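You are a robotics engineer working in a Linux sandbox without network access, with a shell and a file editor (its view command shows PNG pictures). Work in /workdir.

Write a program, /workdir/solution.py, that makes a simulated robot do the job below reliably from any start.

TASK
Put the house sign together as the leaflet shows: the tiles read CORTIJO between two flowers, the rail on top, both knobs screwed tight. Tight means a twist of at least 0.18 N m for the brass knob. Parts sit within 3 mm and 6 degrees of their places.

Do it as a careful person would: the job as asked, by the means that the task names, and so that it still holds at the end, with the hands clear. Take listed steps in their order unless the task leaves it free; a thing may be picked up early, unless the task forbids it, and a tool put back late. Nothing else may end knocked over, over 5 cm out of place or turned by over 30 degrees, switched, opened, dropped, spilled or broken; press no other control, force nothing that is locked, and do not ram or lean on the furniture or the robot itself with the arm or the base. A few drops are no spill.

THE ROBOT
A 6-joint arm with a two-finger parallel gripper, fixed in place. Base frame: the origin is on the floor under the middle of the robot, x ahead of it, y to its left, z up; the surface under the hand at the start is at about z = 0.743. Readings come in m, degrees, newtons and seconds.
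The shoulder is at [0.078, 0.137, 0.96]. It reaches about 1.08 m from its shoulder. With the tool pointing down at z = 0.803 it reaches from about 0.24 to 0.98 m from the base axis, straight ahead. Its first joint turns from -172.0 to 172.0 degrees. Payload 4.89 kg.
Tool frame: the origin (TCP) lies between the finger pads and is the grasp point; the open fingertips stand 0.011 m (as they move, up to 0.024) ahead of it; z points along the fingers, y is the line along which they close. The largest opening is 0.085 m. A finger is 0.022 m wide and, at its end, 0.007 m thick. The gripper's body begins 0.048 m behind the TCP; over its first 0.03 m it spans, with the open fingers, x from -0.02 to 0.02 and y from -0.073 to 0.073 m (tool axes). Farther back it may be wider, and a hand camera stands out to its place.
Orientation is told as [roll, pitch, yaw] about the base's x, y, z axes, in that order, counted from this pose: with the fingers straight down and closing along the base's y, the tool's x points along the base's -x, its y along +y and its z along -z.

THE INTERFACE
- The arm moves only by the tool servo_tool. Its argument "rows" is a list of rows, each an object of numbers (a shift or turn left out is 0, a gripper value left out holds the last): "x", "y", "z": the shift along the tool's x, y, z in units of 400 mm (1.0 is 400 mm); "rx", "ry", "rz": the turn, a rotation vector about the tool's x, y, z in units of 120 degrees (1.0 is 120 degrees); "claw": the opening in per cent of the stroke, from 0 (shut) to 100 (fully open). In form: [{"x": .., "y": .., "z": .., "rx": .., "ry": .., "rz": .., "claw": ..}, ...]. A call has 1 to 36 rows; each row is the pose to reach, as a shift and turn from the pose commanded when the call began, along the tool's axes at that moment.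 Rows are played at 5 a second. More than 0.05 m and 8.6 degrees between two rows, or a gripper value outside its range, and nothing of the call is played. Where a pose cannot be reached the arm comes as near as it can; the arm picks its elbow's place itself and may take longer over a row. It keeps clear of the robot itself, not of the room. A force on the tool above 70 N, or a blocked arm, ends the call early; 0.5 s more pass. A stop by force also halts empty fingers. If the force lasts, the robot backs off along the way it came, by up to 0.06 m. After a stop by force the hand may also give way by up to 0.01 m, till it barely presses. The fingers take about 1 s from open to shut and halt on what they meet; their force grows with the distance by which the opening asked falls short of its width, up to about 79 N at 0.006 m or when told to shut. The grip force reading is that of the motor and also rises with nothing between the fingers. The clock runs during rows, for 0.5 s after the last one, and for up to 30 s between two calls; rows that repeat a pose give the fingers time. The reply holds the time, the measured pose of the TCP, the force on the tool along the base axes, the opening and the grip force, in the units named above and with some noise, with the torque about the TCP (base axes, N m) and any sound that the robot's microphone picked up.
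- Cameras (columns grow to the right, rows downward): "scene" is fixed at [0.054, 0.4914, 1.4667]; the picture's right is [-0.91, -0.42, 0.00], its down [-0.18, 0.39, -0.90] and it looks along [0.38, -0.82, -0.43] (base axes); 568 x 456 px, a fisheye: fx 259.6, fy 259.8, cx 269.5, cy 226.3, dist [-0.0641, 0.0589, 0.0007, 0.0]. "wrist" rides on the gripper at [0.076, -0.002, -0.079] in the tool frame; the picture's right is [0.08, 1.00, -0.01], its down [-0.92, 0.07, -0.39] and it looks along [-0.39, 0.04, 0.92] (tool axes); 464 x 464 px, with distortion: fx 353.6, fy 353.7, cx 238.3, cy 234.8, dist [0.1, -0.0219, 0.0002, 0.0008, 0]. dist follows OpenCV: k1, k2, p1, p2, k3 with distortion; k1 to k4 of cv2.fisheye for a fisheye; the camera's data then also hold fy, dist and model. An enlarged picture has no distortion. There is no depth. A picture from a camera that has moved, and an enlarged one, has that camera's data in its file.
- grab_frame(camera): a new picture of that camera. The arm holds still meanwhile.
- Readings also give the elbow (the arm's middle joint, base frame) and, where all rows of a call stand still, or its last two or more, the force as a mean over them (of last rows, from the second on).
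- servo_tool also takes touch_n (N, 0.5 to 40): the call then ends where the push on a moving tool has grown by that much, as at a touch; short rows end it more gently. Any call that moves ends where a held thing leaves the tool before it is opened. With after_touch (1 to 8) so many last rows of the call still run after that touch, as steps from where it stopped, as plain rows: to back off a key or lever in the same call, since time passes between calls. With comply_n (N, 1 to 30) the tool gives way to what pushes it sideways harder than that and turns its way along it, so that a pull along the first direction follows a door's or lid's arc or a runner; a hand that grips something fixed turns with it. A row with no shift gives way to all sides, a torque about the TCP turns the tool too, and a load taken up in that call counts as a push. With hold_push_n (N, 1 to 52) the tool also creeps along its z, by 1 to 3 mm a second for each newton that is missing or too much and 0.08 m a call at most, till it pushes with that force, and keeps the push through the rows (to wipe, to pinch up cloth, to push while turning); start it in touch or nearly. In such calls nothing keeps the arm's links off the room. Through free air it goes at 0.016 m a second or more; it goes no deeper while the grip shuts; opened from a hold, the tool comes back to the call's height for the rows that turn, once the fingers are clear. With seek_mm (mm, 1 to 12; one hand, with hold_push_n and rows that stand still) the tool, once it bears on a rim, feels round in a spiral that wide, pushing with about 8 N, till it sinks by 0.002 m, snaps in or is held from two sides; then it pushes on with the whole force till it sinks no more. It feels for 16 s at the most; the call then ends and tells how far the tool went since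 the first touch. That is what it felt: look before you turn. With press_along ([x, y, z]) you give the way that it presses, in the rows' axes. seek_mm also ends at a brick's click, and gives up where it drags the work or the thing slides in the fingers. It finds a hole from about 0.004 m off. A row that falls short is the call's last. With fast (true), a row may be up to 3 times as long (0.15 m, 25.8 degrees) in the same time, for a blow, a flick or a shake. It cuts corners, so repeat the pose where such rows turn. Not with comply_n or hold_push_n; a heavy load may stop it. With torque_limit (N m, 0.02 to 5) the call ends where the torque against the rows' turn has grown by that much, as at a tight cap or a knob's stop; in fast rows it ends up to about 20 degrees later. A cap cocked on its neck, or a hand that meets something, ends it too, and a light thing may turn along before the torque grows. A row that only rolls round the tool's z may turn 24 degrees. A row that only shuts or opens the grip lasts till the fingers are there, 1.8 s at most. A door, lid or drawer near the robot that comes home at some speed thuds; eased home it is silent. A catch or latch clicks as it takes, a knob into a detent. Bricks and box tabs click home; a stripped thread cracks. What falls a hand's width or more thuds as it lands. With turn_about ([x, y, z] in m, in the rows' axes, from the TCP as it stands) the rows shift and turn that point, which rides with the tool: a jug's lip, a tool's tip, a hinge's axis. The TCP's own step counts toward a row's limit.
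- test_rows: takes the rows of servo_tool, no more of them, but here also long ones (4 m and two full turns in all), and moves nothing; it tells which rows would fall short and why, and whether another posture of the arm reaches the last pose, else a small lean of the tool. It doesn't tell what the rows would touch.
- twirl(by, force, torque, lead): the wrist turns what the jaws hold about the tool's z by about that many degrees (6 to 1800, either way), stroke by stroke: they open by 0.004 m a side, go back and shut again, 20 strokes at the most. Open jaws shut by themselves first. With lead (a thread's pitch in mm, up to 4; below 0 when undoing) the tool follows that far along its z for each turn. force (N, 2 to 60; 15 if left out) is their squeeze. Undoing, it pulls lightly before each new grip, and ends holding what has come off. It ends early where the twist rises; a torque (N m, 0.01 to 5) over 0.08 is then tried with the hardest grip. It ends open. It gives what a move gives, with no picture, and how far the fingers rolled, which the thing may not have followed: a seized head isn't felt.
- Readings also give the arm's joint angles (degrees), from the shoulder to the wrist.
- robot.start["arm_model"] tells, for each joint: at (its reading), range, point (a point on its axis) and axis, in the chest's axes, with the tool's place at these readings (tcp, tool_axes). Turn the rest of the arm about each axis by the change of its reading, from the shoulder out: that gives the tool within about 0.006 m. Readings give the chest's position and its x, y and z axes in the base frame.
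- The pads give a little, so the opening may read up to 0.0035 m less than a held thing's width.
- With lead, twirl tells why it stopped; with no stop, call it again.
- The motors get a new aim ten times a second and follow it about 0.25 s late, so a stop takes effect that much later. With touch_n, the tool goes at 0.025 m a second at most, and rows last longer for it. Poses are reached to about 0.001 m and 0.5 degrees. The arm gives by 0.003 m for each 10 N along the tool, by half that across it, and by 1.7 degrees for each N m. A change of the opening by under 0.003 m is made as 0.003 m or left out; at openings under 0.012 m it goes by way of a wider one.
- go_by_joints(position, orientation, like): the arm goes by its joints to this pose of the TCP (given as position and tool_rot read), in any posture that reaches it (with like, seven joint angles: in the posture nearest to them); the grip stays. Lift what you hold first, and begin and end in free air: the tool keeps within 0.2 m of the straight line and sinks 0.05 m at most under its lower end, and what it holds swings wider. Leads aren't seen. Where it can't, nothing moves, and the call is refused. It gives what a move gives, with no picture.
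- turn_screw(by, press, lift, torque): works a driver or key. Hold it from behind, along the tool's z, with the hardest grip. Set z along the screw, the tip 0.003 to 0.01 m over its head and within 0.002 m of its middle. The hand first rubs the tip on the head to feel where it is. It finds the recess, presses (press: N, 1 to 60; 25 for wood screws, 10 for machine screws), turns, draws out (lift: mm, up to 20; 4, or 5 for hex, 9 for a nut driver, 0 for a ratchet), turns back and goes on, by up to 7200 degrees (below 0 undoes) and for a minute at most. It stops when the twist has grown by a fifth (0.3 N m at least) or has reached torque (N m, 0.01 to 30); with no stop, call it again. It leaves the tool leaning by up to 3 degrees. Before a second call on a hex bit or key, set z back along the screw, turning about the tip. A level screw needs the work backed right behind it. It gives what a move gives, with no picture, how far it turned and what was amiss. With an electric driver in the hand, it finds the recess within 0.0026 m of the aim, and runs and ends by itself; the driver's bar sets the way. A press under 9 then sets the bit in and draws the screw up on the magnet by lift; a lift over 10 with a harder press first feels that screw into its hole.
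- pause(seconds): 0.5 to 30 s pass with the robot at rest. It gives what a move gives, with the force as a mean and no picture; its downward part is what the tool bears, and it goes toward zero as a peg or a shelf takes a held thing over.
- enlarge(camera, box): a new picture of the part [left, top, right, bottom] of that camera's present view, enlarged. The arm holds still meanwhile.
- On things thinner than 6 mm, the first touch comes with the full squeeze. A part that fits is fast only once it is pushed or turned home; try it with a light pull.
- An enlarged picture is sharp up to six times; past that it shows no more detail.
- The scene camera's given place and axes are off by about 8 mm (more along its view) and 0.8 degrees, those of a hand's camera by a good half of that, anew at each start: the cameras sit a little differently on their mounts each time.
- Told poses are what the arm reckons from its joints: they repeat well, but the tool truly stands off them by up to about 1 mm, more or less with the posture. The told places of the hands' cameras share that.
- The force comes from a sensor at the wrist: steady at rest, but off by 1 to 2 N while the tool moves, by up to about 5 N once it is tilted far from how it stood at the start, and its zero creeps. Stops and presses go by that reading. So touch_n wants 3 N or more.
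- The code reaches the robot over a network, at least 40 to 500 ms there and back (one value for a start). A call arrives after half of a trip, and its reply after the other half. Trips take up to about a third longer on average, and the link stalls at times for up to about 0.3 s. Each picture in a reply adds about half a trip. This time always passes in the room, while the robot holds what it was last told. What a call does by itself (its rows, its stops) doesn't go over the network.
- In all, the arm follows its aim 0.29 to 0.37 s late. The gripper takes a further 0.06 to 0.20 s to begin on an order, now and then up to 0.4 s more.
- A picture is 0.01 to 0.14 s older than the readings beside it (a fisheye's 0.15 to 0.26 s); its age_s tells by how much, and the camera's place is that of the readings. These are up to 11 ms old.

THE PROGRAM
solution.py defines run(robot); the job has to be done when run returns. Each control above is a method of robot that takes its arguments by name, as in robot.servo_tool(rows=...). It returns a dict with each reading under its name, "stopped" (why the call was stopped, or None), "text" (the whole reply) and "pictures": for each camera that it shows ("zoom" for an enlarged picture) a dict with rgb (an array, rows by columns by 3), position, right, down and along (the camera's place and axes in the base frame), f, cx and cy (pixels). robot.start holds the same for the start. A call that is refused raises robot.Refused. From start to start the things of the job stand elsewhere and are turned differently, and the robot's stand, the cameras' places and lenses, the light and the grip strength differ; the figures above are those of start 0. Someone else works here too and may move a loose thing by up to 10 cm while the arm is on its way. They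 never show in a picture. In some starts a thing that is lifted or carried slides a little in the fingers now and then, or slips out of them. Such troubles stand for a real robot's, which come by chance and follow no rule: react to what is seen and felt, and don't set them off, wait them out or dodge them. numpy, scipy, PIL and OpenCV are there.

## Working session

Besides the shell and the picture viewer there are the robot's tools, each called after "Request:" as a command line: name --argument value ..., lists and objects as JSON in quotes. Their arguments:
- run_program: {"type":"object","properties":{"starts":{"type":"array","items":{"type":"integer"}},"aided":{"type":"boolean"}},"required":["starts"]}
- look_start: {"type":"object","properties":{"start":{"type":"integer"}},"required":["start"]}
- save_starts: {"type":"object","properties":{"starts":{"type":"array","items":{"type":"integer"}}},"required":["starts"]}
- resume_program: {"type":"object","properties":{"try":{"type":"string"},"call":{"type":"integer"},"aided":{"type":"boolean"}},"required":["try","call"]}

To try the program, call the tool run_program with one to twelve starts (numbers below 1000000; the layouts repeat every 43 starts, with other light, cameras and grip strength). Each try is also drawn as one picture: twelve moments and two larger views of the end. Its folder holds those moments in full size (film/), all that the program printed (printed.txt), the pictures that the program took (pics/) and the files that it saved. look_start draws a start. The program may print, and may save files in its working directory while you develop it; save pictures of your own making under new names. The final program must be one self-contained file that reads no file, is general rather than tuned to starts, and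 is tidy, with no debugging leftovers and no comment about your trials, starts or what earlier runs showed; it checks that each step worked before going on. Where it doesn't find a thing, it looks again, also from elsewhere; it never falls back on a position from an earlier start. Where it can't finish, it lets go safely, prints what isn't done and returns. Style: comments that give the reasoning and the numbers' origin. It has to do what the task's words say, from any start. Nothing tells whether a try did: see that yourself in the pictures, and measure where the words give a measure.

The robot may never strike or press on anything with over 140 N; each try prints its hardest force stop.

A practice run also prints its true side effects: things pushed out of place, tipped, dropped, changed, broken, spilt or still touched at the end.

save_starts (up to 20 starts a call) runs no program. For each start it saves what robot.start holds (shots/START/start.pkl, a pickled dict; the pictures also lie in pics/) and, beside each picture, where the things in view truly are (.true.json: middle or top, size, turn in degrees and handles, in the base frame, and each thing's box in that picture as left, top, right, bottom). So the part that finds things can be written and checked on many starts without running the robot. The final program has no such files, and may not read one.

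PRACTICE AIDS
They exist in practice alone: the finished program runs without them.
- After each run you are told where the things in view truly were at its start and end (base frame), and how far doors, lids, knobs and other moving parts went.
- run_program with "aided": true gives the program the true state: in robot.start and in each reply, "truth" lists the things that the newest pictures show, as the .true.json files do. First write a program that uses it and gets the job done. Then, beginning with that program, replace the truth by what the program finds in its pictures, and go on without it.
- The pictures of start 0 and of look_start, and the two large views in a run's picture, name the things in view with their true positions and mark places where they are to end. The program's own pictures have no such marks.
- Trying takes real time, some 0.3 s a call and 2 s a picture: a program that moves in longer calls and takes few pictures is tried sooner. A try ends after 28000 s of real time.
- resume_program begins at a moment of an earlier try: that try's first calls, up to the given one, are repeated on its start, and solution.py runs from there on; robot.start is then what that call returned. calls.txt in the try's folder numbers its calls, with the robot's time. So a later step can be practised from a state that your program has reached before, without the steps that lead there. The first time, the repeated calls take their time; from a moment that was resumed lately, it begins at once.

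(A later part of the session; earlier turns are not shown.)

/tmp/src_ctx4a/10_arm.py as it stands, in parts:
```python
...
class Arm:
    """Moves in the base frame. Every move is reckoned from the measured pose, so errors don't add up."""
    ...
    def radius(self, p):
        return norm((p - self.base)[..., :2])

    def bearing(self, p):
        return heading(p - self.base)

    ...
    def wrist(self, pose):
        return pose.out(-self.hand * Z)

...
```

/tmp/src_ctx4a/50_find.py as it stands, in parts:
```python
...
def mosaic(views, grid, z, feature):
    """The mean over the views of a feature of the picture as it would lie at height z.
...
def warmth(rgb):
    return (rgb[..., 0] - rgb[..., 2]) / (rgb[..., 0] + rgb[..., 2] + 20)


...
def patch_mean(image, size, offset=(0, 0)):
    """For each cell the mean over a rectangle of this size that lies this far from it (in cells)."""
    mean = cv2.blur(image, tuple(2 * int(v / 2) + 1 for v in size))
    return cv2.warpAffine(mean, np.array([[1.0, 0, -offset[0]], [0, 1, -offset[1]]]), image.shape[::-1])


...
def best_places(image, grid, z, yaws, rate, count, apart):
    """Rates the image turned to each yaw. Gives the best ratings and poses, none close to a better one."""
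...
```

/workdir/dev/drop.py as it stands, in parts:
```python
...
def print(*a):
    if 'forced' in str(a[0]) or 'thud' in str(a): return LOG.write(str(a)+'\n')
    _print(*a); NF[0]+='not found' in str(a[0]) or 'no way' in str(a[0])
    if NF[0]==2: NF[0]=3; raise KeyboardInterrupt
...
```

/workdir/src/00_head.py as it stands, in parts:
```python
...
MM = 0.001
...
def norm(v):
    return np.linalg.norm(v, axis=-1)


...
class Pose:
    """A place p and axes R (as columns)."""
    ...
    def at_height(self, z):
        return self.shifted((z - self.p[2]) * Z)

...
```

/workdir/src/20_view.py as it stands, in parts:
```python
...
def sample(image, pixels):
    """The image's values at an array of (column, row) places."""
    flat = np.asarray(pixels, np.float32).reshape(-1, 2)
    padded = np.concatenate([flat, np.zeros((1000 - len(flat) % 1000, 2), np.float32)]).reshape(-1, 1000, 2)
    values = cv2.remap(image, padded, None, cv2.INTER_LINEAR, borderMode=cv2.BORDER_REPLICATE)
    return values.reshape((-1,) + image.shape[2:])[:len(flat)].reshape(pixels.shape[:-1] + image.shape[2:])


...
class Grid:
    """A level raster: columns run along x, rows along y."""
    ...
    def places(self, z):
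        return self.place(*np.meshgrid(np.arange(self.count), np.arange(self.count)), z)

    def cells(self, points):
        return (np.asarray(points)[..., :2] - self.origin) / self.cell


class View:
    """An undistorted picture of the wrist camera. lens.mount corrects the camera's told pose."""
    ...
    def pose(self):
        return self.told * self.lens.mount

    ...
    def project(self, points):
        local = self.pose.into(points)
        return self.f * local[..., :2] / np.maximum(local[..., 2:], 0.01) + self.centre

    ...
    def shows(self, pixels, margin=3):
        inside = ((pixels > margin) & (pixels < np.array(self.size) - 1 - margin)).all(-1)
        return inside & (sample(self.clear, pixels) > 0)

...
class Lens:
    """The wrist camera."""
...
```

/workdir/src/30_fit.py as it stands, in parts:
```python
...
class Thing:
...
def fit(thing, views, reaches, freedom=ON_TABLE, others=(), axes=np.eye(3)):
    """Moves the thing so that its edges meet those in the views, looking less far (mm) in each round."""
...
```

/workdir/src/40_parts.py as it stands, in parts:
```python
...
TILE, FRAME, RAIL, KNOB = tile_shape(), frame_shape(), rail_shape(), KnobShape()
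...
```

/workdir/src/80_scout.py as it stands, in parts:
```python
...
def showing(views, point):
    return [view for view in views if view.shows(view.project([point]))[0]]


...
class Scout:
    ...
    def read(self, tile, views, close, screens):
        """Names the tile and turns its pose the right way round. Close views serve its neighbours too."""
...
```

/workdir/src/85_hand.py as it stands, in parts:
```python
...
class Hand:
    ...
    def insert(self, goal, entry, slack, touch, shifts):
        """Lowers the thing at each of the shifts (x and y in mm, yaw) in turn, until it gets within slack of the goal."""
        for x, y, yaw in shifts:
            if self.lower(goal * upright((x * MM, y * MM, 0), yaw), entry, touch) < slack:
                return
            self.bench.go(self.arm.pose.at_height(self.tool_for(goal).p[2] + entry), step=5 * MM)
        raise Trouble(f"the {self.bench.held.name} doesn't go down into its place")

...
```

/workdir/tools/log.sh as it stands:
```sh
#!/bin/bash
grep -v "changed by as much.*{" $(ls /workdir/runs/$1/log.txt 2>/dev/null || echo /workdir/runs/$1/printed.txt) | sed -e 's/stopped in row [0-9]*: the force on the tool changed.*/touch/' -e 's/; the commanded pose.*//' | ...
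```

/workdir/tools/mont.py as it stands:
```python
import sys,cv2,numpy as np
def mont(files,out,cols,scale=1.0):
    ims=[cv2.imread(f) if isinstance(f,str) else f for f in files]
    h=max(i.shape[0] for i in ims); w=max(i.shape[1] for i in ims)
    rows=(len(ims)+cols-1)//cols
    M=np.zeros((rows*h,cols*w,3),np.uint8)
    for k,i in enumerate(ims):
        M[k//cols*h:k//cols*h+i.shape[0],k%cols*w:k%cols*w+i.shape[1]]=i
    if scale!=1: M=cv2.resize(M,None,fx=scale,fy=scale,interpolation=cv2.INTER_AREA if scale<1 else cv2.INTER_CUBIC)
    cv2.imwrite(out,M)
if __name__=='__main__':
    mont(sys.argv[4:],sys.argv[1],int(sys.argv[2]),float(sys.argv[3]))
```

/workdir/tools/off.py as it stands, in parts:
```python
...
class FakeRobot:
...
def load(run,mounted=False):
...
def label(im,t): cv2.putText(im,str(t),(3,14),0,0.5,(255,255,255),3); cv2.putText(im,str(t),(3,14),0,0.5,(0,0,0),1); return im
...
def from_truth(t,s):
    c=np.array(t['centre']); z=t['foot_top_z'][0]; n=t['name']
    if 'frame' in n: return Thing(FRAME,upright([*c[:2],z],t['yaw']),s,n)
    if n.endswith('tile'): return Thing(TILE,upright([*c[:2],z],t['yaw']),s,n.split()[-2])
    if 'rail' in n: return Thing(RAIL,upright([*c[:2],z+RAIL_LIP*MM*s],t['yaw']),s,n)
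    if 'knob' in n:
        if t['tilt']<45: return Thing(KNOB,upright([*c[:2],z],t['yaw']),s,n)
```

```bash
cd /workdir && tools/log.sh 024_start26 260 | head -40; echo ------; tools/log.sh 024_start30 200 | head -30; cat tools/off.py tools/see.py tools/st.py
```

```text
== finding the parts call 1 pic 0 t 0.0 real 1
  bearing 161.5
   ! 12 14.3 [-0.3494, 0.4339, 1.0937] 0.0851 {'out of reach, approached as far as the arm can': "row 10 (row 10: the arm would meet the robot's body; short by 0.041 m and 6.0 degrees)"}
   ! 14 15.2 [-0.3645, 0.4379, 1.0931] 0.0851 {'out of reach, approached as far as the arm can': "row 1 (row 1: the arm would meet the robot's body; short by 0.019 m and 3.0 degrees)"}
   ! 16 16.1 [-0.3704, 0.4334, 1.0922] 0.0851 {'out of reach, approached as far as the arm can': "row 1 (row 1: the arm would meet the robot's body; short by 0.038 m and 1.0 degrees)"}
   ! 18 17.1 [-0.3738, 0.4264, 1.0925] 0.0851 {'out of reach, approached as far as the arm can': "row 1 (row 1: the arm would meet the robot's body; short by 0.034 m and 2.0 degrees)"}
   ! 20 18.0 [-0.3752, 0.4261, 1.0927] 0.0851 {'out of reach, approached as far as the arm can': "row 1 (row 1: the arm would meet the robot's body; short by 0.041 m and 4.0 degrees)"}
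   ! 22 18.9 [-0.3735, 0.4229, 1.0928] 0.0851 {'out of reach, approached as far as the arm can': "row 1 (row 1: the arm would meet the robot's body; short by 0.015 m and 5.0 degrees)"}
   ! 24 19.9 [-0.3722, 0.4209, 1.0928] 0.0851 {'out of reach, approached as far as the arm can': "row 1 (row 1: the arm would meet the robot's body; short by 0.013 m and 6.0 degrees)"}
   ! 26 20.8 [-0.3722, 0.421, 1.0927] 0.0851 {'out of reach, approached as far as the arm can': "row 1 (row 1: the arm would meet the robot's body; short by 0.015 m and 7.0 degrees)"}
   ! 28 21.8 [-0.3722, 0.421, 1.0927] 0.0851 {'out of reach, approached as far as the arm can': "row 1 (row 1: the arm would meet the robot's body; short by 0.013 m and 7.0 degrees)"}
   ! 30 22.7 [-0.3722, 0.421, 1.0927] 0.0851 {'out of reach, approached as far as the arm can': "row 1 (row 1: the arm would meet the robot's body; short by 0.013 m and 7.0 degrees)"}
   ! 32 23.7 [-0.3722, 0.421, 1.0927] 0.0851 {'out of reach, approached as far as the arm can': "row 1 (row 1: the arm would meet the robot's body; short by 0.012 m and 7.0 degrees)"}
   ! 34 24.6 [-0.3722, 0.421, 1.0927] 0.0851 {'out of reach, approached as far as the arm can': "row 1 (row 1: the arm would meet the robot's body; short by 0.018 m and 8.0 degrees)"}
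   ! 36 25.6 [-0.3722, 0.421, 1.0927] 0.0851 {'out of reach, approached as far as the arm can': "row 1 (row 1: the arm would meet the robot's body; short by 0.007 m and 8.0 degrees)"}
   ! 38 26.5 [-0.3722, 0.421, 1.0927] 0.0851 {'out of reach, approached as far as the arm can': "row 1 (row 1: the arm would meet the robot's body; short by 0.009 m and 7.0 degrees)"}
  frame None table 0.0052
Trouble with finding the parts: what looked like the frame is something else.
   ! 40 47.8 [-0.3931, 0.3787, 0.7252] 0.0851 {'out of reach, approached as far as the arm can': "row 16 (row 16: the arm would meet the robot's body; short by 0.025 m and 7.0 degrees)", 'stops so far': 1, 'stopped i
Trouble with finding the parts: a move ended early: stopped in row 16: the arm was blocked (arm near the robot's body)
   ! 41 48.8 [-0.3959, 0.3817, 0.6974] 0.0851 {'out of reach, approached as far as the arm can': "row 2 (row 2: the arm would meet the robot's body; short by 0.025 m and 7.0 degrees)", 'stops so far': 1}
   ! 43 49.8 [-0.3959, 0.3817, 0.6976] 0.0851 {'out of reach, approached as far as the arm can': "row 1 (row 1: the arm would meet the robot's body; short by 0.044 m and 6.0 degrees)", 'stops so far': 1}
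   ! 45 50.7 [-0.3959, 0.3817, 0.6975] 0.0851 {'out of reach, approached as far as the arm can': "row 1 (row 1: the arm would meet the robot's body; short by 0.043 m and 1.0 degrees)", 'stops so far': 1}
   ! 47 51.6 [-0.3959, 0.3817, 0.6976] 0.0851 {'out of reach, approached as far as the arm can': "row 1 (row 1: the arm would meet the robot's body; short by 0.043 m and 7.0 degrees)", 'stops so far': 1}
   ! 49 52.6 [-0.3959, 0.3817, 0.6975] 0.0851 {'out of reach, approached as far as the arm can': "row 1 (row 1: the arm would meet the robot's body; short by 0.025 m and 8.0 degrees)", 'stops so far': 1}
   ! 51 57.1 [-0.2607, 0.4679, 0.4618] 0.0851 {'the forearm leant on something, up to 25 N': '', 'stops so far': 2, 'stopped in row 13': 'the arm was blocked
Trouble with finding the parts: a move ended early: stopped in row 13: the arm was blocked
   ! 52 58.8 [-0.2376, 0.4629, 0.3535] 0.0851 {'stops so far': 2}
   ! 54 61.1 [-0.2721, 0.4877, 0.354] 0.0851 {'stops so far': 2}
   ! 56 63.4 [-0.3124, 0.4783, 0.3535] 0.0851 {'stops so far': 2}
   ! 58 65.8 [-0.3327, 0.4414, 0.3534] 0.0851 {'stops so far': 2}
   ! 60 68.1 [-0.3154, 0.4007, 0.3537] 0.0851 {'stops so far': 2}
   ! 62 72.3 [-0.2879, 0.474, 0.3551] 0.0851 {'the forearm leant on something, up to 74 N': '', 'hardest press of base, trunk or arm so far': '73 N', 'stops so far': 3, 'stopped in row 12': 'the arm was blocked (for
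Trouble with finding the parts: a move ended early: stopped in row 12: the arm was blocked (forearm on something outside)
   ! 63 76.7 [-0.1956, 0.4743, 0.3527] 0.0851 {'hardest press of base, trunk or arm so far': '73 N', 'stops so far': 3}
   ! 65 79.1 [-0.2281, 0.5018, 0.3541] 0.0851 {'hardest press of base, trunk or arm so far': '73 N', 'stops so far': 3}
   ! 67 81.4 [-0.2691, 0.4958, 0.3531] 0.0851 {'hardest press of base, trunk or arm so far': '73 N', 'stops so far': 3}
   ! 69 83.7 [-0.2917, 0.4598, 0.3531] 0.0851 {'hardest press of base, trunk or arm so far': '73 N', 'stops so far': 3}
   ! 71 86.1 [-0.278, 0.4195, 0.3524] 0.0851 {'hardest press of base, trunk or arm so far': '73 N', 'stops so far': 3}
   ! 73 89.0 [-0.283, 0.4345, 0.355] 0.0851 {'the forearm leant on something, up to 74 N': '', 'hardest press of base, trunk or arm so far': '73 N', 'stops so far': 4, 'stopped in row 5': 'the arm was blocked (fore
------
== finding the parts call 1 pic 0 t 0.0 real 1
  bearing 117.7
   ! 28 47.0 [-0.3221, 0.3852, 1.093] 0.0851 {'out of reach, approached as far as the arm can': "row 6 (row 6: the arm would meet the robot's body; short by 0.006 m and 1.0 degrees)"}
   ! 30 48.9 [-0.3333, 0.3861, 1.093] 0.0851 {'out of reach, approached as far as the arm can': "row 1 (row 1: the arm would meet the robot's body; short by 0.029 m and 4.0 degrees)"}
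   ! 32 50.7 [-0.3461, 0.3865, 1.0927] 0.0851 {'out of reach, approached as far as the arm can': "row 1 (row 1: the arm would meet the robot's body; short by 0.027 m and 1.0 degrees)"}
   ! 38 61.5 [-0.4609, 0.4951, 1.0942] 0.0851 {'out of reach, approached as far as the arm can': "row 9 (row 9: the arm would meet the robot's body; short by 0.038 m and 1.0 degrees)"}
  frame None table 0.7345
Trouble with finding the parts: what looked like the frame is something else.
Trouble with finding the parts: the frame is nowhere to be seen.
  bearing 13.4
  measure frame [-0.5 -0.1  0. ] [ 0.    0.   -0.07] m 0.95
  frame ('frame [0.8251 0.1721 0.7296] yaw -85.4 up 1.00 m 0.95 | true iron sign frame [-0.9 -0.9] yaw -85.0 tilt 0 z 0.731', 0.9432) table 0.7296
  enter 66 rail [0.8478 0.4878 0.7367] yaw 104.1 up 1.00 m 0.89 | true top rail [-0.2 -0.2] yaw -76.0 tilt 0 z 0.731
  enter 68 knob [0.7312 0.074  0.7413] yaw -90.6 up 0.00 m 0.84 | true brass knob [0.1 4.6] yaw -100.0 tilt 90 z 0.731
  enter 70 knob [ 0.7638 -0.1177  0.7413] yaw -62.8 up 0.00 m 0.85 | true brass knob [-2.1  4.2] yaw -63.0 tilt 90 z 0.731
  enter 72 O [ 0.529  -0.0759  0.7363] yaw 88.1 up 1.00 m 0.87 | true letter o tile [-0.   0.1] yaw 88.0 tilt 0 z 0.737
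  enter 74 flower [0.5302 0.3699 0.736 ] yaw -143.0 up 1.00 m 0.84 | true flower tile [-0.8 -0.1] yaw -143.0 tilt 0 z 0.737
  enter 74 I [ 0.5447 -0.0214  0.7362] yaw 95.2 up 1.00 m 0.83 | true letter i tile [-0.3 -0.4] yaw 95.0 tilt 0 z 0.737
  enter 74 C [0.4646 0.3199 0.7364] yaw 37.0 up 1.00 m 0.84 | true letter c tile [-0.4 -0.1] yaw 37.0 tilt 0 z 0.737
  enter 74 R [0.4973 0.345  0.7361] yaw -143.1 up 1.00 m 0.84 | true letter r tile [-0.7 -0. ] yaw -143.0 tilt 0 z 0.737
  enter 74 J [0.5631 0.3951 0.7358] yaw -143.0 up 1.00 m 0.82 | true letter j tile [-0.9  0.1] yaw -143.0 tilt 0 z 0.737
  enter 75 T [0.541  0.0204 0.7363] yaw 94.7 up 1.00 m 0.85 | true letter t tile [-0.   0.4] yaw 95.0 tilt 0 z 0.737
  enter 75 O [0.5959 0.42   0.7357] yaw -142.6 up 1.00 m 0.84 | true letter o tile [-1.1  0. ] yaw -143.0 tilt 0 z 0.737
  enter 75 flower [0.5374 0.0618 0.7363] yaw 95.3 up 1.00 m 0.82 | true flower tile [-0.6 -0.2] yaw 95.0 tilt 0 z 0.737
== bringing the frame within reach call 155 pic 75 t 369.6 real 233
== tile 1 (flower) call 155 pic 75 t 369.6 real 233
  picked flower x0 g7 z38 w7 t0 l0 look [0.5 0.5 0. ] [ 0.   0.  -0.1] m 0.95 w 0.4
('   !', 165, 392.0, [0.6728, 0.3333, 0.9145], 0.0186, "{'heard': 'thud'}")
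  FORCED DROP flower [0.6728 0.3333 0.9145]
('Trouble with tile 1 (flower): forced.',)
"""offline harness: loads src/*.py into this namespace and rebuilds Views from shots.pkl"""
import glob,pickle,sys,os,json,time
sys.path.insert(0,'/workdir/tools')
from mont import mont
for _f in sorted(glob.glob('/workdir/src/*.py')): exec(compile(open(_f).read(),_f,'exec'))
np.set_printoptions(suppress=True,precision=2,linewidth=170)
class FakeRobot:
    def __init__(s,n): s.start=pickle.load(open(f'/workdir/shots/{n}/start.pkl','rb'))
    def grab_frame(s,camera): return s.start
def load(run,mounted=False):
    n=int(run.rstrip('/').split('start')[1].split('_')[0])
    a=Arm(FakeRobot(n if os.path.exists(f'/workdir/shots/{n}') else 0)); L=Lens(a)
    D=pickle.load(open(run+'/shots.pkl','rb')); V=[]
    if mounted: L.mount=Pose(*D['shots'][-1]['mount']); L.doubt=1*MM
    for i,s in enumerate(D['shots']):
        v=View(s['pic'],L,Pose(*s['tool']),s['opening']); v.tag=s['tag']; v.truth=s['truth']; v.stack=s['stack']; v.index=i; v.opening=s['opening']; V.append(v)
    L.bracket=V[0].tool.inverse()*V[0].told; L.D=D
    return a,L,V
def truths(V):
    d={}
    for v in V:
        for t in v.truth or []: d[t['name']+str(np.round(t['centre'],2))]=t
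    return list(d.values())
def bgr(v,gamma=1,mask=False):
    im=(255*(np.clip(v.rgb if hasattr(v,'rgb') else v,0,255)[...,::-1]/255.)**gamma).astype(np.uint8).copy()
    if mask: cv2.drawContours(im,cv2.findContours(v.clear,cv2.RETR_LIST,cv2.CHAIN_APPROX_NONE)[0],-1,(255,255,0),1)
    return im
def gray(a,lo,hi): return np.clip((a-lo)/(hi-lo)*255,0,255).astype(np.uint8)[...,None].repeat(3,2)
def label(im,t): cv2.putText(im,str(t),(3,14),0,0.5,(255,255,255),3); cv2.putText(im,str(t),(3,14),0,0.5,(0,0,0),1); return im
def draw(v,things,k=1,gamma=1,crop=None,col=(0,255,0)):
    im=cv2.resize(bgr(v,gamma),None,fx=k,fy=k,interpolation=cv2.INTER_CUBIC)
    for t in things:
        P,_=t.shape.edges(t.into(v.pose.p))
        for u in v.project(t.out(P)):
            if abs(u).max()<1e4: cv2.circle(im,tuple(np.rint(((u+.5)*k-.5)*8).astype(int)),9,col,-1,cv2.LINE_AA,3)
    return im
def load8(n):
    a,L,V=load(f'runs/008_start{n}'); p,R,z=pickle.load(open('tools/M008.pkl','rb'))[n]; L.mount=Pose(p,R); return a,L,V,z
def from_truth(t,s):
    c=np.array(t['centre']); z=t['foot_top_z'][0]; n=t['name']
    if 'frame' in n: return Thing(FRAME,upright([*c[:2],z],t['yaw']),s,n)
    if n.endswith('tile'): return Thing(TILE,upright([*c[:2],z],t['yaw']),s,n.split()[-2])
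    if 'rail' in n: return Thing(RAIL,upright([*c[:2],z+RAIL_LIP*MM*s],t['yaw']),s,n)
    if 'knob' in n:
        if t['tilt']<45: return Thing(KNOB,upright([*c[:2],z],t['yaw']),s,n)
"""see.py run idx... : montage of pictures with the best fit that used each; 'ls' lists the pictures"""
import sys; sys.path.insert(0,'/workdir/tools')
from off import *
def thing(f,k='p'): return Thing(globals()[f['shape'][0]],Pose(*f[k]),f['scale'],f['name'])
def pic(L,V,i,size=360,g=0.8):
    F=[f for f in L.D['fits'] if i in f['views'] and f['shape'] and len(f['views'])<=3]
    f=max(F,key=lambda f:f['match']) if F else None
    im=draw(V[i],[thing(f)] if f else [],gamma=g)
    return label(cv2.resize(im,(size,size),interpolation=cv2.INTER_AREA),'%d %s %s'%(i,V[i].tag,'%.2f'%f['match'] if f else ''))
if __name__=='__main__':
    ims=[]
    for w in sys.argv[1:]:
        if 'start' in w: a,L,V=load('runs/'+w,True)
        elif w=='ls':
            import itertools
            print(' '.join('%s:%d-%d'%(k,g[0].index,g[-1].index) for k,g in ((k,list(g)) for k,g in itertools.groupby(V,key=lambda v:v.tag)))[:1800])
        else: ims.append(pic(L,V,int(w)))
    if ims: mont(ims,'/tmp/a.png',min(5,len(ims)))
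import sys; sys.path.insert(0,'/workdir/tools')
from plantest import *
import off
def mk(d): return Thing(getattr(off,d['shape']),Pose(d['p'],turn(d['r'])),d['s'],d['name'])
def bench(run,step=-1):
    a,L,V=load('runs/'+run,True); S=L.D['states']; st=S[step] if isinstance(step,int) else [s for s in S if step in s['step']][0]
    B=Bench(a,L); B.table=st['table']; B.frame=st['frame'] and mk(st['frame']); B.loose=[mk(d) for d in st['loose']]; B.clutter=[mk(d) for d in st['holders']]
    B.fitted={k:mk(d) for k,d in st['fitted'].items()}; B.top.outline=np.array(st['top']); B.room.outline=np.array(st['room'])
    return a,L,V,B
```

```bash
cd /workdir && python tools/see.py 024_start26 0 1 2 3 4 024_start30 0 1 2 3 4 && python - <<'E'
import sys; sys.path.insert(0,'/workdir/tools')
from off import *
rows=[]
for n in range(40):
    a=Arm(FakeRobot(n))
    T=[]
    for f in glob.glob(f'shots/{n}/pics/*.true.json'):
        d=json.load(open(f)); T+= d if isinstance(d,list) else d.get('things',[])
    fr=[t for t in T if 'frame' in t['name']]
    P=[t for t in T if any(k in t['name'] for k in ('tile','knob','rail','frame')) and 'holder' not in t['name']]
    b=[a.bearing(np.array(t['centre'])) for t in P]
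    w=a.wrist(a.pose)
    print(n,'tcp',a.pose.p,'rot',a.reply['tool_rot'],'wb %.0f wr %.2f'%(a.bearing(w),a.radius(w)),'frame b %.0f r %.2f'%(a.bearing(np.array(fr[0]['centre'])),a.radius(np.array(fr[0]['centre']))) if fr else None,'parts %.0f..%.0f'%(min(b),max(b)))
E
```

```text
0 tcp [0.56 0.07 1.03] rot [0.0, 0.1, 0.0] wb 8 wr 0.50 frame b 26 r 0.71 parts -2..44
1 tcp [0.4  0.22 1.  ] rot [0.1, -0.1, 0.0] wb 32 wr 0.40 frame b 23 r 0.66 parts -4..46
2 tcp [ 0.58 -0.15  0.99] rot [0.0, 0.0, 0.0] wb -17 wr 0.54 frame b 22 r 0.84 parts -11..34
3 tcp [0.19 0.57 1.1 ] rot [0.0, 0.0, 0.1] wb 78 wr 0.58 frame b 23 r 0.81 parts 5..50
4 tcp [0.58 0.09 1.01] rot [0.0, 0.0, 0.0] wb 10 wr 0.53 frame b 25 r 0.77 parts 2..46
5 tcp [0.37 0.22 1.05] rot [0.0, 0.0, 0.0] wb 35 wr 0.38 frame b 15 r 0.83 parts 1..43
6 tcp [0.02 0.53 1.  ] rot [0.0, 0.0, 0.0] wb 94 wr 0.53 frame b 59 r 0.80 parts 24..78
7 tcp [ 0.36 -0.25  1.06] rot [0.0, 0.0, 0.0] wb -40 wr 0.39 frame b -1 r 0.86 parts -23..27
8 tcp [ 0.56 -0.03  1.04] rot [0.0, 0.0, 0.0] wb -3 wr 0.50 frame b 28 r 0.58 parts -5..44
9 tcp [0.4  0.22 1.02] rot [0.0, 0.0, 0.0] wb 33 wr 0.41 frame b 14 r 0.85 parts -1..39
10 tcp [0.45 0.24 1.05] rot [0.1, 0.0, 0.0] wb 31 wr 0.46 frame b 19 r 0.70 parts -5..37
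11 tcp [0.53 0.26 1.04] rot [0.1, 0.0, 0.0] wb 29 wr 0.54 frame b 34 r 0.70 parts 7..52
12 tcp [0.49 0.29 1.03] rot [0.0, 0.0, 0.0] wb 34 wr 0.52 frame b 33 r 0.62 parts 4..53
13 tcp [ 0.59 -0.14  1.09] rot [0.0, 0.0, 0.0] wb -15 wr 0.55 frame b 9 r 0.83 parts -10..39
14 tcp [0.38 0.52 1.02] rot [0.0, 0.0, 0.0] wb 59 wr 0.61 frame b 31 r 0.86 parts 5..53
15 tcp [0.48 0.3  1.  ] rot [0.0, 0.0, 0.0] wb 36 wr 0.52 frame b 16 r 0.78 parts 1..45
16 tcp [0.42 0.32 1.06] rot [0.0, 0.0, 0.0] wb 42 wr 0.48 frame b 29 r 0.94 parts 1..48
17 tcp [ 0.56 -0.07  1.09] rot [0.0, 0.0, 0.0] wb -8 wr 0.50 frame b -7 r 0.86 parts -44..2
18 tcp [0.25 0.39 0.99] rot [0.0, 0.0, 0.0] wb 64 wr 0.43 frame b 28 r 0.72 parts 3..48
19 tcp [0.32 0.42 1.  ] rot [0.0, 0.0, 0.0] wb 58 wr 0.49 frame b 26 r 0.83 parts 6..61
20 tcp [0.6  0.08 1.05] rot [0.0, 0.0, 0.0] wb 9 wr 0.55 frame b 22 r 0.83 parts 7..47
21 tcp [ 0.57 -0.12  1.05] rot [0.0, 0.0, 0.0] wb -13 wr 0.52 frame b 15 r 0.72 parts -9..32
22 tcp [ 0.62 -0.11  1.  ] rot [0.0, 0.0, 0.0] wb -11 wr 0.57 frame b 24 r 0.84 parts 6..51
23 tcp [0.53 0.27 1.03] rot [0.0, -0.1, 0.1] wb 30 wr 0.54 frame b 25 r 0.68 parts 1..45
24 tcp [0.53 0.21 1.02] rot [0.0, 0.0, 0.0] wb 24 wr 0.51 frame b 25 r 0.62 parts -6..45
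25 tcp [0.63 0.01 0.98] rot [0.0, 0.0, 0.0] wb 1 wr 0.57 frame b 21 r 0.86 parts -4..43
26 tcp [-0.02  0.58  0.99] rot [0.0, 0.0, 0.0] wb 98 wr 0.58 frame b 63 r 0.83 parts 39..90
27 tcp [0.14 0.53 1.07] rot [0.0, 0.0, 0.0] wb 81 wr 0.53 frame b 25 r 0.86 parts 3..46
28 tcp [0.24 0.54 1.07] rot [0.0, 0.0, 0.0] wb 71 wr 0.57 frame b 17 r 0.84 parts 14..46
29 tcp [ 0.46 -0.08  1.06] rot [0.0, 0.0, 0.0] wb -11 wr 0.41 frame b 1 r 0.85 parts -24..21
30 tcp [0.38 0.41 1.03] rot [0.0, 0.0, 0.0] wb 53 wr 0.52 frame b 13 r 0.79 parts -9..38
31 tcp [ 0.62 -0.03  1.01] rot [0.0, 0.0, 0.0] wb -3 wr 0.56 frame b 24 r 0.75 parts -5..42
32 tcp [ 0.51 -0.13  1.07] rot [0.1, 0.1, 0.1] wb -17 wr 0.47 frame b 27 r 0.66 parts 5..57
33 tcp [ 0.47 -0.23  1.07] rot [-0.1, 0.1, 0.0] wb -29 wr 0.47 frame b 15 r 0.84 parts -8..39
34 tcp [0.63 0.04 1.03] rot [0.0, 0.0, 0.0] wb 4 wr 0.57 frame b 27 r 0.83 parts 6..52
35 tcp [ 0.55 -0.07  1.08] rot [0.0, 0.0, 0.0] wb -8 wr 0.50 frame b 24 r 0.84 parts -14..47
36 tcp [0.56 0.02 1.01] rot [0.0, 0.0, 0.0] wb 2 wr 0.50 frame b 20 r 0.70 parts 5..38
37 tcp [0.6  0.12 1.09] rot [0.0, 0.0, 0.0] wb 12 wr 0.55 frame b 12 r 0.68 parts -12..40
38 tcp [ 0.59 -0.1   1.  ] rot [0.0, 0.0, 0.0] wb -11 wr 0.54 frame b 20 r 0.85 parts -10..41
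39 tcp [0.41 0.24 1.06] rot [0.0, -0.1, 0.1] wb 34 wr 0.42 frame b 12 r 0.84 parts 1..39
```

View /tmp/a.png

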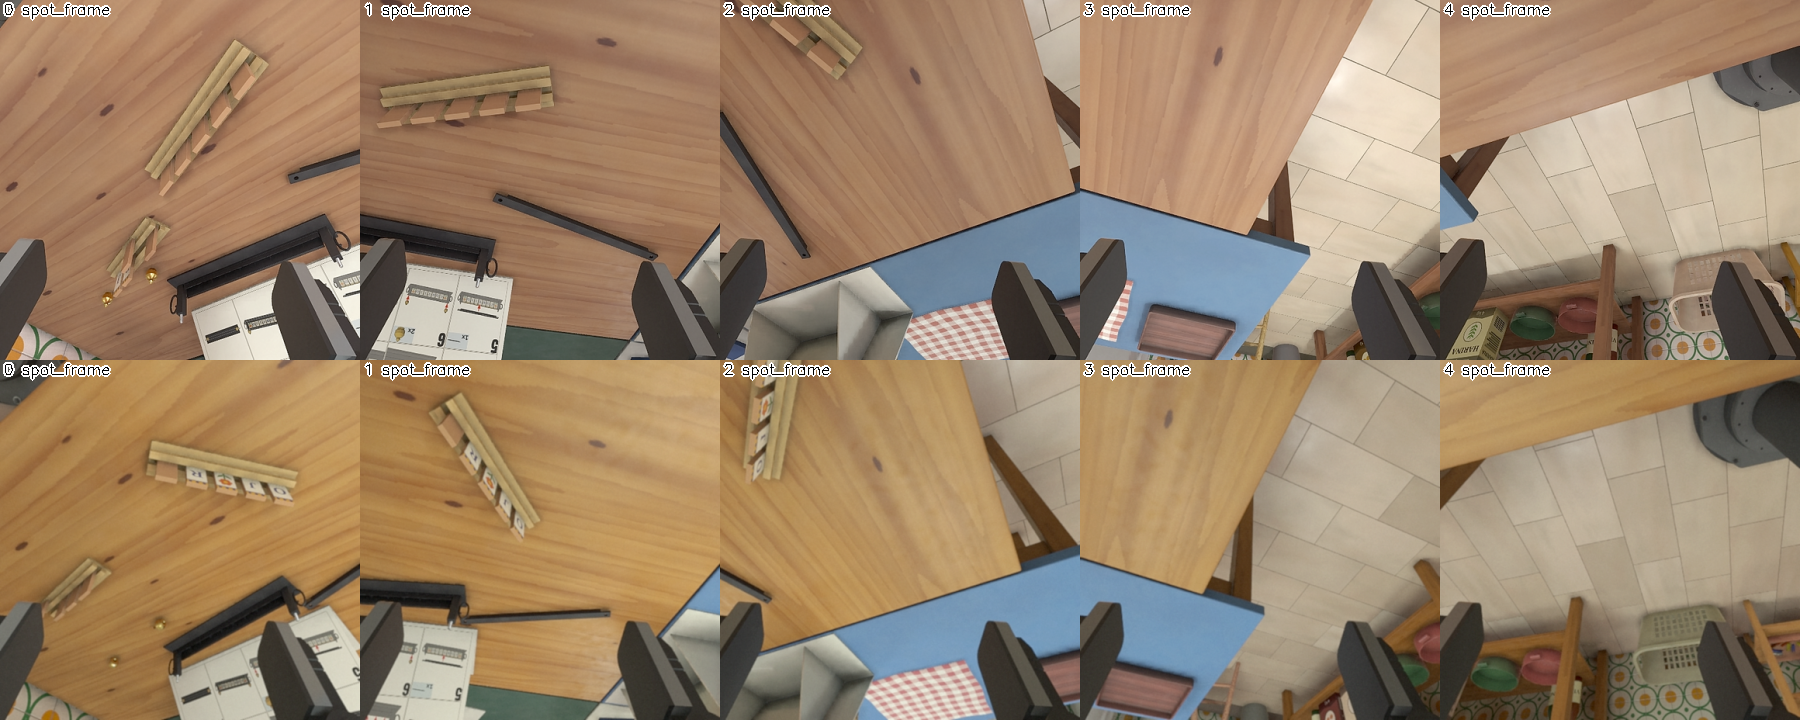

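```bash
cd /workdir && cat > /tmp/coll.py <<'E'
import sys; sys.path.insert(0,'/workdir/tools')
from off import *
out={}
for r in sorted(glob.glob('runs/*/shots.pkl')):
    run=os.path.dirname(r)
    try: D=pickle.load(open(r,'rb'))
    except Exception as e: continue
    if not isinstance(D,dict) or 'shots' not in D: continue
    S=[s for s in D['shots'][:5] if s.get('tag')=='spot_frame']
    if len(S)==5:
        n=int(run.split('start')[1].split('_')[0])
        fr=[t for s in D['shots'][:25] for t in s['truth'] or [] if 'frame' in t['name']]
        out[n]=(run,S,fr[0] if fr else None)
print({n:v[0][5:8] for n,v in sorted(out.items())})
pickle.dump(out,open('/tmp/spots.pkl','wb'))
E
python /tmp/coll.py
cat > /tmp/s1.py <<'E'
import sys; sys.path.insert(0,'/workdir/tools')
from off import *
import off
out=pickle.load(open('/tmp/spots.pkl','rb'))
def bars(views, grid, z, length, width, gap):
    length, width, gap = np.array([length, width, gap]) / grid.cell
    def rate(image, yaw):
        iron, wood = cv2.split(image)
        woods, irons = [[patch_mean(layer, (length, 5), (0, k * (width / 2 + gap))) for k in (-1, 1)] for layer in (wood, iron)]
        ends = [patch_mean(iron, (7, width), (k * (length / 2 + gap), 0)) for k in (-1, 1)]
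        return patch_mean(iron, (length, width)) ** 2 * np.sqrt(abs(np.maximum(*woods)*(1-np.maximum(*irons)))) * (1 - 0.15 * sum(ends))
    return best_places(mosaic(views, grid, z, iron_and_wood)[0], grid, z, range(0, 180, 2), rate, 5, 0.08)
for n,(run,S,fr) in sorted(out.items()):
    a=Arm(FakeRobot(n)); L=Lens(a)
    V=[View(s['pic'],L,Pose(*s['tool']),s['opening']) for s in S]
    w=a.wrist(V[0].tool); t0=time.time(); res=[]
    for sc,pose in bars(V,Grid(w,1.0,6*MM),0.749,0.33,0.06,0.04):
        d=norm((pose.p-fr['centre'])[:2])
        F=[fit(Thing(FRAME,pose.at_height(0.743),s),[v],(24,12,6,3),(25,25,0,0,0,6,0.05)) for v in showing(V,pose.p) for s in (0.95,1.05)]
        f=max(F,key=lambda f:f.evidence,default=None)
        res.append('%s%.2f b%.0f m%.2f e%.0f'%('*' if d<0.06 else '~' if d<0.15 else '',sc,a.bearing(pose.p),f.match if f else 0,f.evidence if f else 0))
    print(n,' | '.join(res[:4]),'%.0fs'%(time.time()-t0))
E
python /tmp/s1.py
```

```text
{0: '018', 1: '018', 2: '016', 3: '019', 4: '018', 5: '019', 6: '018', 7: '019', 8: '020', 10: '018', 11: '019', 12: '019', 13: '018', 14: '019', 15: '019', 16: '018', 17: '019', 18: '019', 19: '019', 20: '019', 21: '023', 22: '024', 24: '024', 26: '024', 29: '022', 30: '024', 31: '022', 33: '020', 36: '018'}
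0 *0.87 b26 m0.87 e70 | ~0.52 b26 m0.48 e0 | 0.37 b69 m0.58 e11 | 0.24 b-12 m0.48 e0 1s
1 *0.94 b23 m0.83 e55 | 0.31 b107 m0.39 e0 | ~0.19 b28 m0.43 e0 | ~0.16 b19 m0.46 e0 1s
2 *0.35 b21 m0.81 e42 | 0.33 b-14 m0.67 e19 | 0.28 b-52 m0.56 e2 | ~0.25 b28 m0.68 e19 1s
3 *0.79 b21 m0.87 e60 | 0.66 b132 m0.69 e23 | 0.63 b135 m0.69 e20 | 0.58 b129 m0.65 e24 1s
4 *0.94 b25 m0.85 e69 | 0.35 b71 m0.39 e0 | 0.32 b1 m0.43 e0 | 0.27 b4 m0.42 e0 1s
5 *0.60 b15 m0.85 e33 | 0.43 b69 m0.43 e0 | ~0.42 b8 m0.47 e0 | 0.40 b28 m0.77 e18 1s
6 0.61 b129 m0.73 e31 | 0.52 b135 m0.63 e13 | *0.51 b59 m0.00 e0 | 0.43 b99 m0.57 e10 1s
7 0.58 b-78 m0.67 e21 | 0.45 b-125 m0.66 e33 | ~0.44 b-8 m0.58 e7 | 0.43 b-116 m0.63 e12 1s
8 *0.94 b27 m0.86 e73 | 0.38 b-3 m0.56 e9 | 0.24 b69 m0.58 e9 | 0.23 b-8 m0.56 e5 1s
10 *0.72 b20 m0.87 e69 | 0.42 b95 m0.60 e13 | 0.37 b-5 m0.67 e23 | ~0.35 b20 m0.72 e29 1s
11 *0.91 b34 m0.87 e72 | ~0.22 b39 m0.47 e0 | 0.21 b-3 m0.57 e4 | 0.20 b79 m0.42 e0 1s
12 *0.91 b33 m0.87 e48 | 0.28 b4 m0.79 e19 | ~0.20 b39 m0.52 e1 | ~0.18 b28 m0.43 e0 2s
13 *0.87 b7 m0.84 e41 | 0.53 b-52 m0.50 e0 | 0.36 b-77 m0.44 e0 | 0.30 b-14 m0.56 e10 1s
14 *0.65 b31 m0.82 e34 | 0.60 b122 m0.68 e26 | 0.51 b130 m0.80 e32 | ~0.50 b37 m0.95 e21 1s
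15 *0.93 b16 m0.83 e65 | 0.54 b97 m0.69 e29 | 0.45 b84 m0.43 e0 | ~0.44 b10 m0.85 e23 1s
16 *0.61 b30 m0.00 e0 | 0.43 b98 m0.77 e29 | 0.38 b77 m0.35 e0 | 0.31 b109 m0.70 e11 1s
17 *0.91 b-7 m0.91 e58 | 0.30 b63 m0.64 e16 | 0.29 b40 m0.38 e0 | 0.25 b54 m0.37 e0 1s
18 *0.67 b30 m0.91 e51 | ~0.24 b36 m0.34 e0 | 0.24 b101 m0.61 e6 | 0.22 b37 m0.65 e17 1s
19 *0.57 b27 m0.87 e36 | ~0.45 b34 m0.50 e0 | 0.36 b123 m0.58 e10 | 0.32 b115 m0.53 e3 1s
20 *0.84 b21 m0.84 e65 | 0.26 b-51 m0.80 e19 | 0.25 b-57 m0.84 e15 | 0.23 b2 m0.36 e0 1s
21 *0.91 b15 m0.86 e63 | ~0.64 b14 m0.75 e27 | 0.51 b69 m0.00 e0 | 0.41 b63 m0.54 e4 1s
22 *0.45 b23 m0.90 e55 | ~0.33 b31 m0.49 e0 | 0.25 b-5 m0.44 e0 | 0.25 b-59 m0.62 e17 1s
24 0.59 b91 m0.76 e30 | *0.54 b24 m0.91 e48 | 0.32 b95 m0.70 e18 | 0.30 b29 m0.62 e11 1s
26 *0.73 b63 m0.86 e57 | 0.73 b161 m0.75 e35 | ~0.48 b56 m0.55 e6 | 0.43 b74 m0.79 e28 1s
29 *0.71 b1 m0.74 e29 | 0.33 b59 m0.35 e0 | 0.27 b-10 m0.56 e7 | 0.26 b62 m0.34 e0 1s
30 *0.61 b13 m0.72 e31 | 0.53 b117 m0.69 e26 | 0.45 b110 m0.61 e13 | 0.43 b85 m0.49 e0 1s
31 *0.93 b24 m0.80 e60 | 0.62 b72 m0.00 e0 | 0.44 b-63 m0.47 e0 | 0.33 b-37 m0.85 e20 1s
33 0.35 b-4 m0.73 e21 | 0.31 b5 m0.00 e0 | 0.26 b-35 m0.64 e22 | 0.26 b-1 m0.50 e0 1s
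36 *0.88 b20 m0.83 e68 | 0.41 b-76 m0.51 e0 | 0.40 b-68 m0.56 e6 | 0.37 b-62 m0.55 e4 1s
```

```bash
cd /workdir && cat > /tmp/s2.py <<'E'
exec(open('/tmp/s1.py').read().split('for n,(run')[0])
ims=[]
for n,(run,S,fr) in sorted(out.items()):
    a=Arm(FakeRobot(n)); L=Lens(a)
    V=[View(s['pic'],L,Pose(*s['tool']),s['opening']) for s in S]
    w=a.wrist(V[0].tool); g=Grid(w,1.0,6*MM)
    col,cnt=mosaic(V,g,0.743,lambda f,v:f)
    P=g.places(0.743); W=warmth(col)
    own=np.median(W[(norm((P-w)[...,:2])<0.1)&(cnt[...,0]>0.5)])
    m=(W>0.7*own)&(a.radius(P)>0.5)&(a.radius(P)<1.0)
    print(n,'own %.2f wb %.0f table %.0f frame %.0f'%(own,a.bearing(w),a.bearing(P[m].mean(0)),a.bearing(np.array(fr['centre']))),end=' ; ')
    if n in (2,6,7,16,22,26,30,33):
        im=bgr(col); u=g.cells(np.array(fr['centre'])).astype(int); cv2.circle(im,tuple(u),4,(0,255,0),-1); cv2.circle(im,tuple(g.cells(a.base).astype(int)),4,(0,0,255),-1)
        ims.append(label(np.ascontiguousarray(im[::-1]),n))
mont(ims,'/tmp/a.png',4)
E
python /tmp/s2.py
```

```text
0 own 0.34 wb 8 table 13 frame 26 ; 1 own 0.45 wb 32 table 27 frame 23 ; 2 own 0.52 wb -17 table -1 frame 22 ; 3 own 0.29 wb 78 table 77 frame 23 ; 4 own 0.38 wb 10 table 15 frame 25 ; 5 own 0.28 wb 35 table 41 frame 15 ; 6 own 0.31 wb 94 table 81 frame 59 ; 7 own 0.47 wb -40 table -15 frame -1 ; 8 own 0.49 wb -3 table 16 frame 28 ; 10 own 0.33 wb 31 table 33 frame 19 ; 11 own 0.41 wb 29 table 29 frame 34 ; 12 own 0.51 wb 34 table 30 frame 33 ; 13 own 0.44 wb -15 table 9 frame 9 ; 14 own 0.21 wb 59 table 51 frame 31 ; 15 own 0.34 wb 36 table 32 frame 16 ; 16 own 0.49 wb 42 table 35 frame 29 ; 17 own 0.32 wb -8 table -17 frame -7 ; 18 own 0.10 wb 64 table 61 frame 28 ; 19 own 0.36 wb 58 table 48 frame 26 ; 20 own 0.57 wb 9 table 17 frame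 22 ; 21 own 0.26 wb -13 table 8 frame 15 ; 22 own 0.65 wb -11 table 4 frame 24 ; 24 own 0.26 wb 24 table 28 frame 25 ; 26 own 0.28 wb 98 table 87 frame 63 ; 29 own 0.49 wb -11 table -11 frame 1 ; 30 own 0.37 wb 53 table 37 frame 13 ; 31 own 0.34 wb -3 table 15 frame 24 ; 33 own 0.31 wb -29 table 7 frame 15 ; 36 own 0.42 wb 2 table 19 frame 20 ; 
```

View /tmp/a.png

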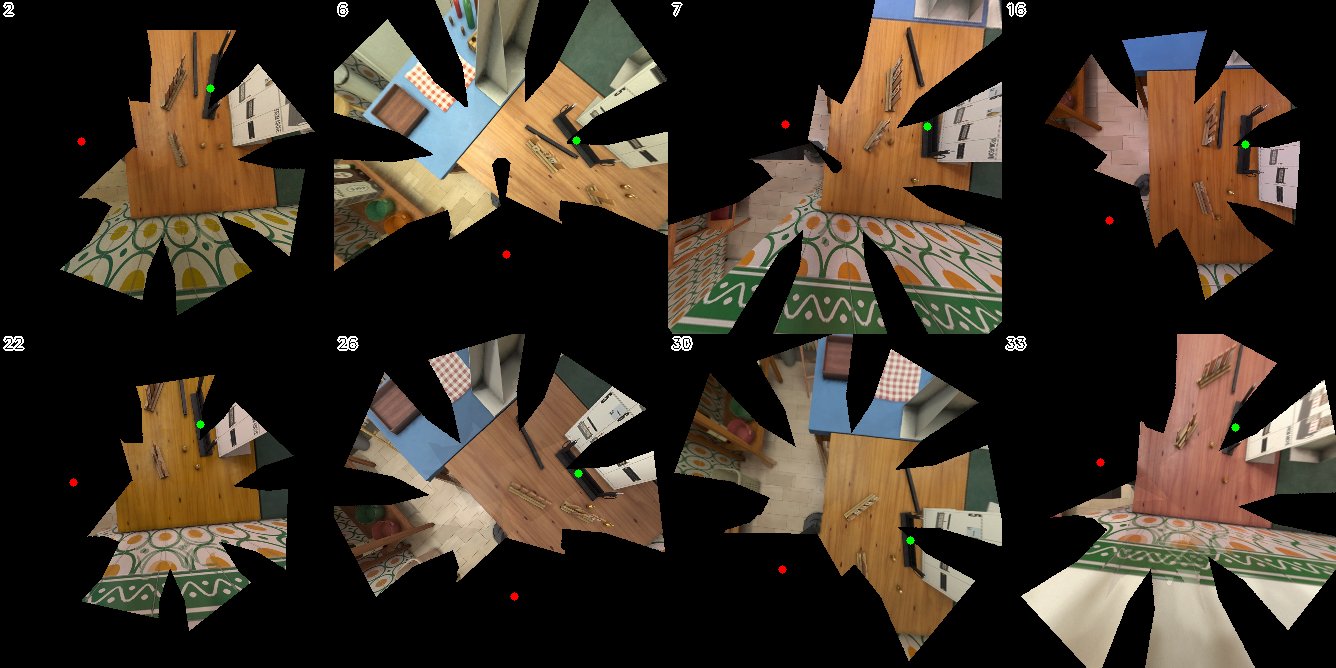

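```bash
cd /workdir && cat > /tmp/s3.py <<'E'
exec(open('/tmp/s1.py').read().split('for n,(run')[0])
R=[]
for n,(run,S,fr) in sorted(out.items()):
    a=Arm(FakeRobot(n)); L=Lens(a)
    V=[View(s['pic'],L,Pose(*s['tool']),s['opening']) for s in S]
    f=from_truth(fr,1.0); P=f.out(np.array([(x,y,6) for x in range(-140,141,10) for y in (-20,-10,0,10,20)])*MM)
    C=np.concatenate([sample(v.rgb,v.project(P))[v.shows(v.project(P))] for v in V])
    if len(C):
        sat=np.ptp(C,axis=1)/(C.max(1)+C.min(1)+20)
        print(n,np.median(C,0).astype(int),np.percentile(sat,[50,85]).round(2),end='; ')
E
python /tmp/s3.py
```

```text
0 [30 27 27] [0.04 0.07]; 1 [55 48 47] [0.05 0.1 ]; 2 [50 46 43] [0.06 0.08]; 3 [33 29 28] [0.08 0.11]; 4 [38 34 30] [0.09 0.17]; 5 [30 29 26] [0.04 0.06]; 6 [35 33 29] [0.04 0.09]; 7 [23 21 22] [0.04 0.05]; 8 [15 12 13] [0.06 0.09]; 10 [39 36 38] [0.04 0.06]; 11 [37 32 29] [0.06 0.1 ]; 12 [41 38 35] [0.04 0.09]; 13 [23 20 19] [0.06 0.08]; 14 [29 28 30] [0.05 0.06]; 15 [24 23 22] [0.04 0.06]; 16 [30 24 27] [0.06 0.08]; 17 [30 29 29] [0.03 0.04]; 18 [35 34 32] [0.03 0.06]; 19 [22 19 19] [0.05 0.06]; 20 [57 50 44] [0.07 0.1 ]; 21 [24 20 21] [0.05 0.07]; 22 [29 26 26] [0.04 0.07]; 24 [48 44 46] [0.04 0.07]; 26 [21 19 20] [0.04 0.05]; 29 [33 34 34] [0.02 0.02]; 30 [16 15 14] [0.03 0.06]; 31 [33 23 21] [0.15 0.17]; 33 [44 40 37] [0.07 0.12]; 36 [23 18 15] [0.13 0.17]; 
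```

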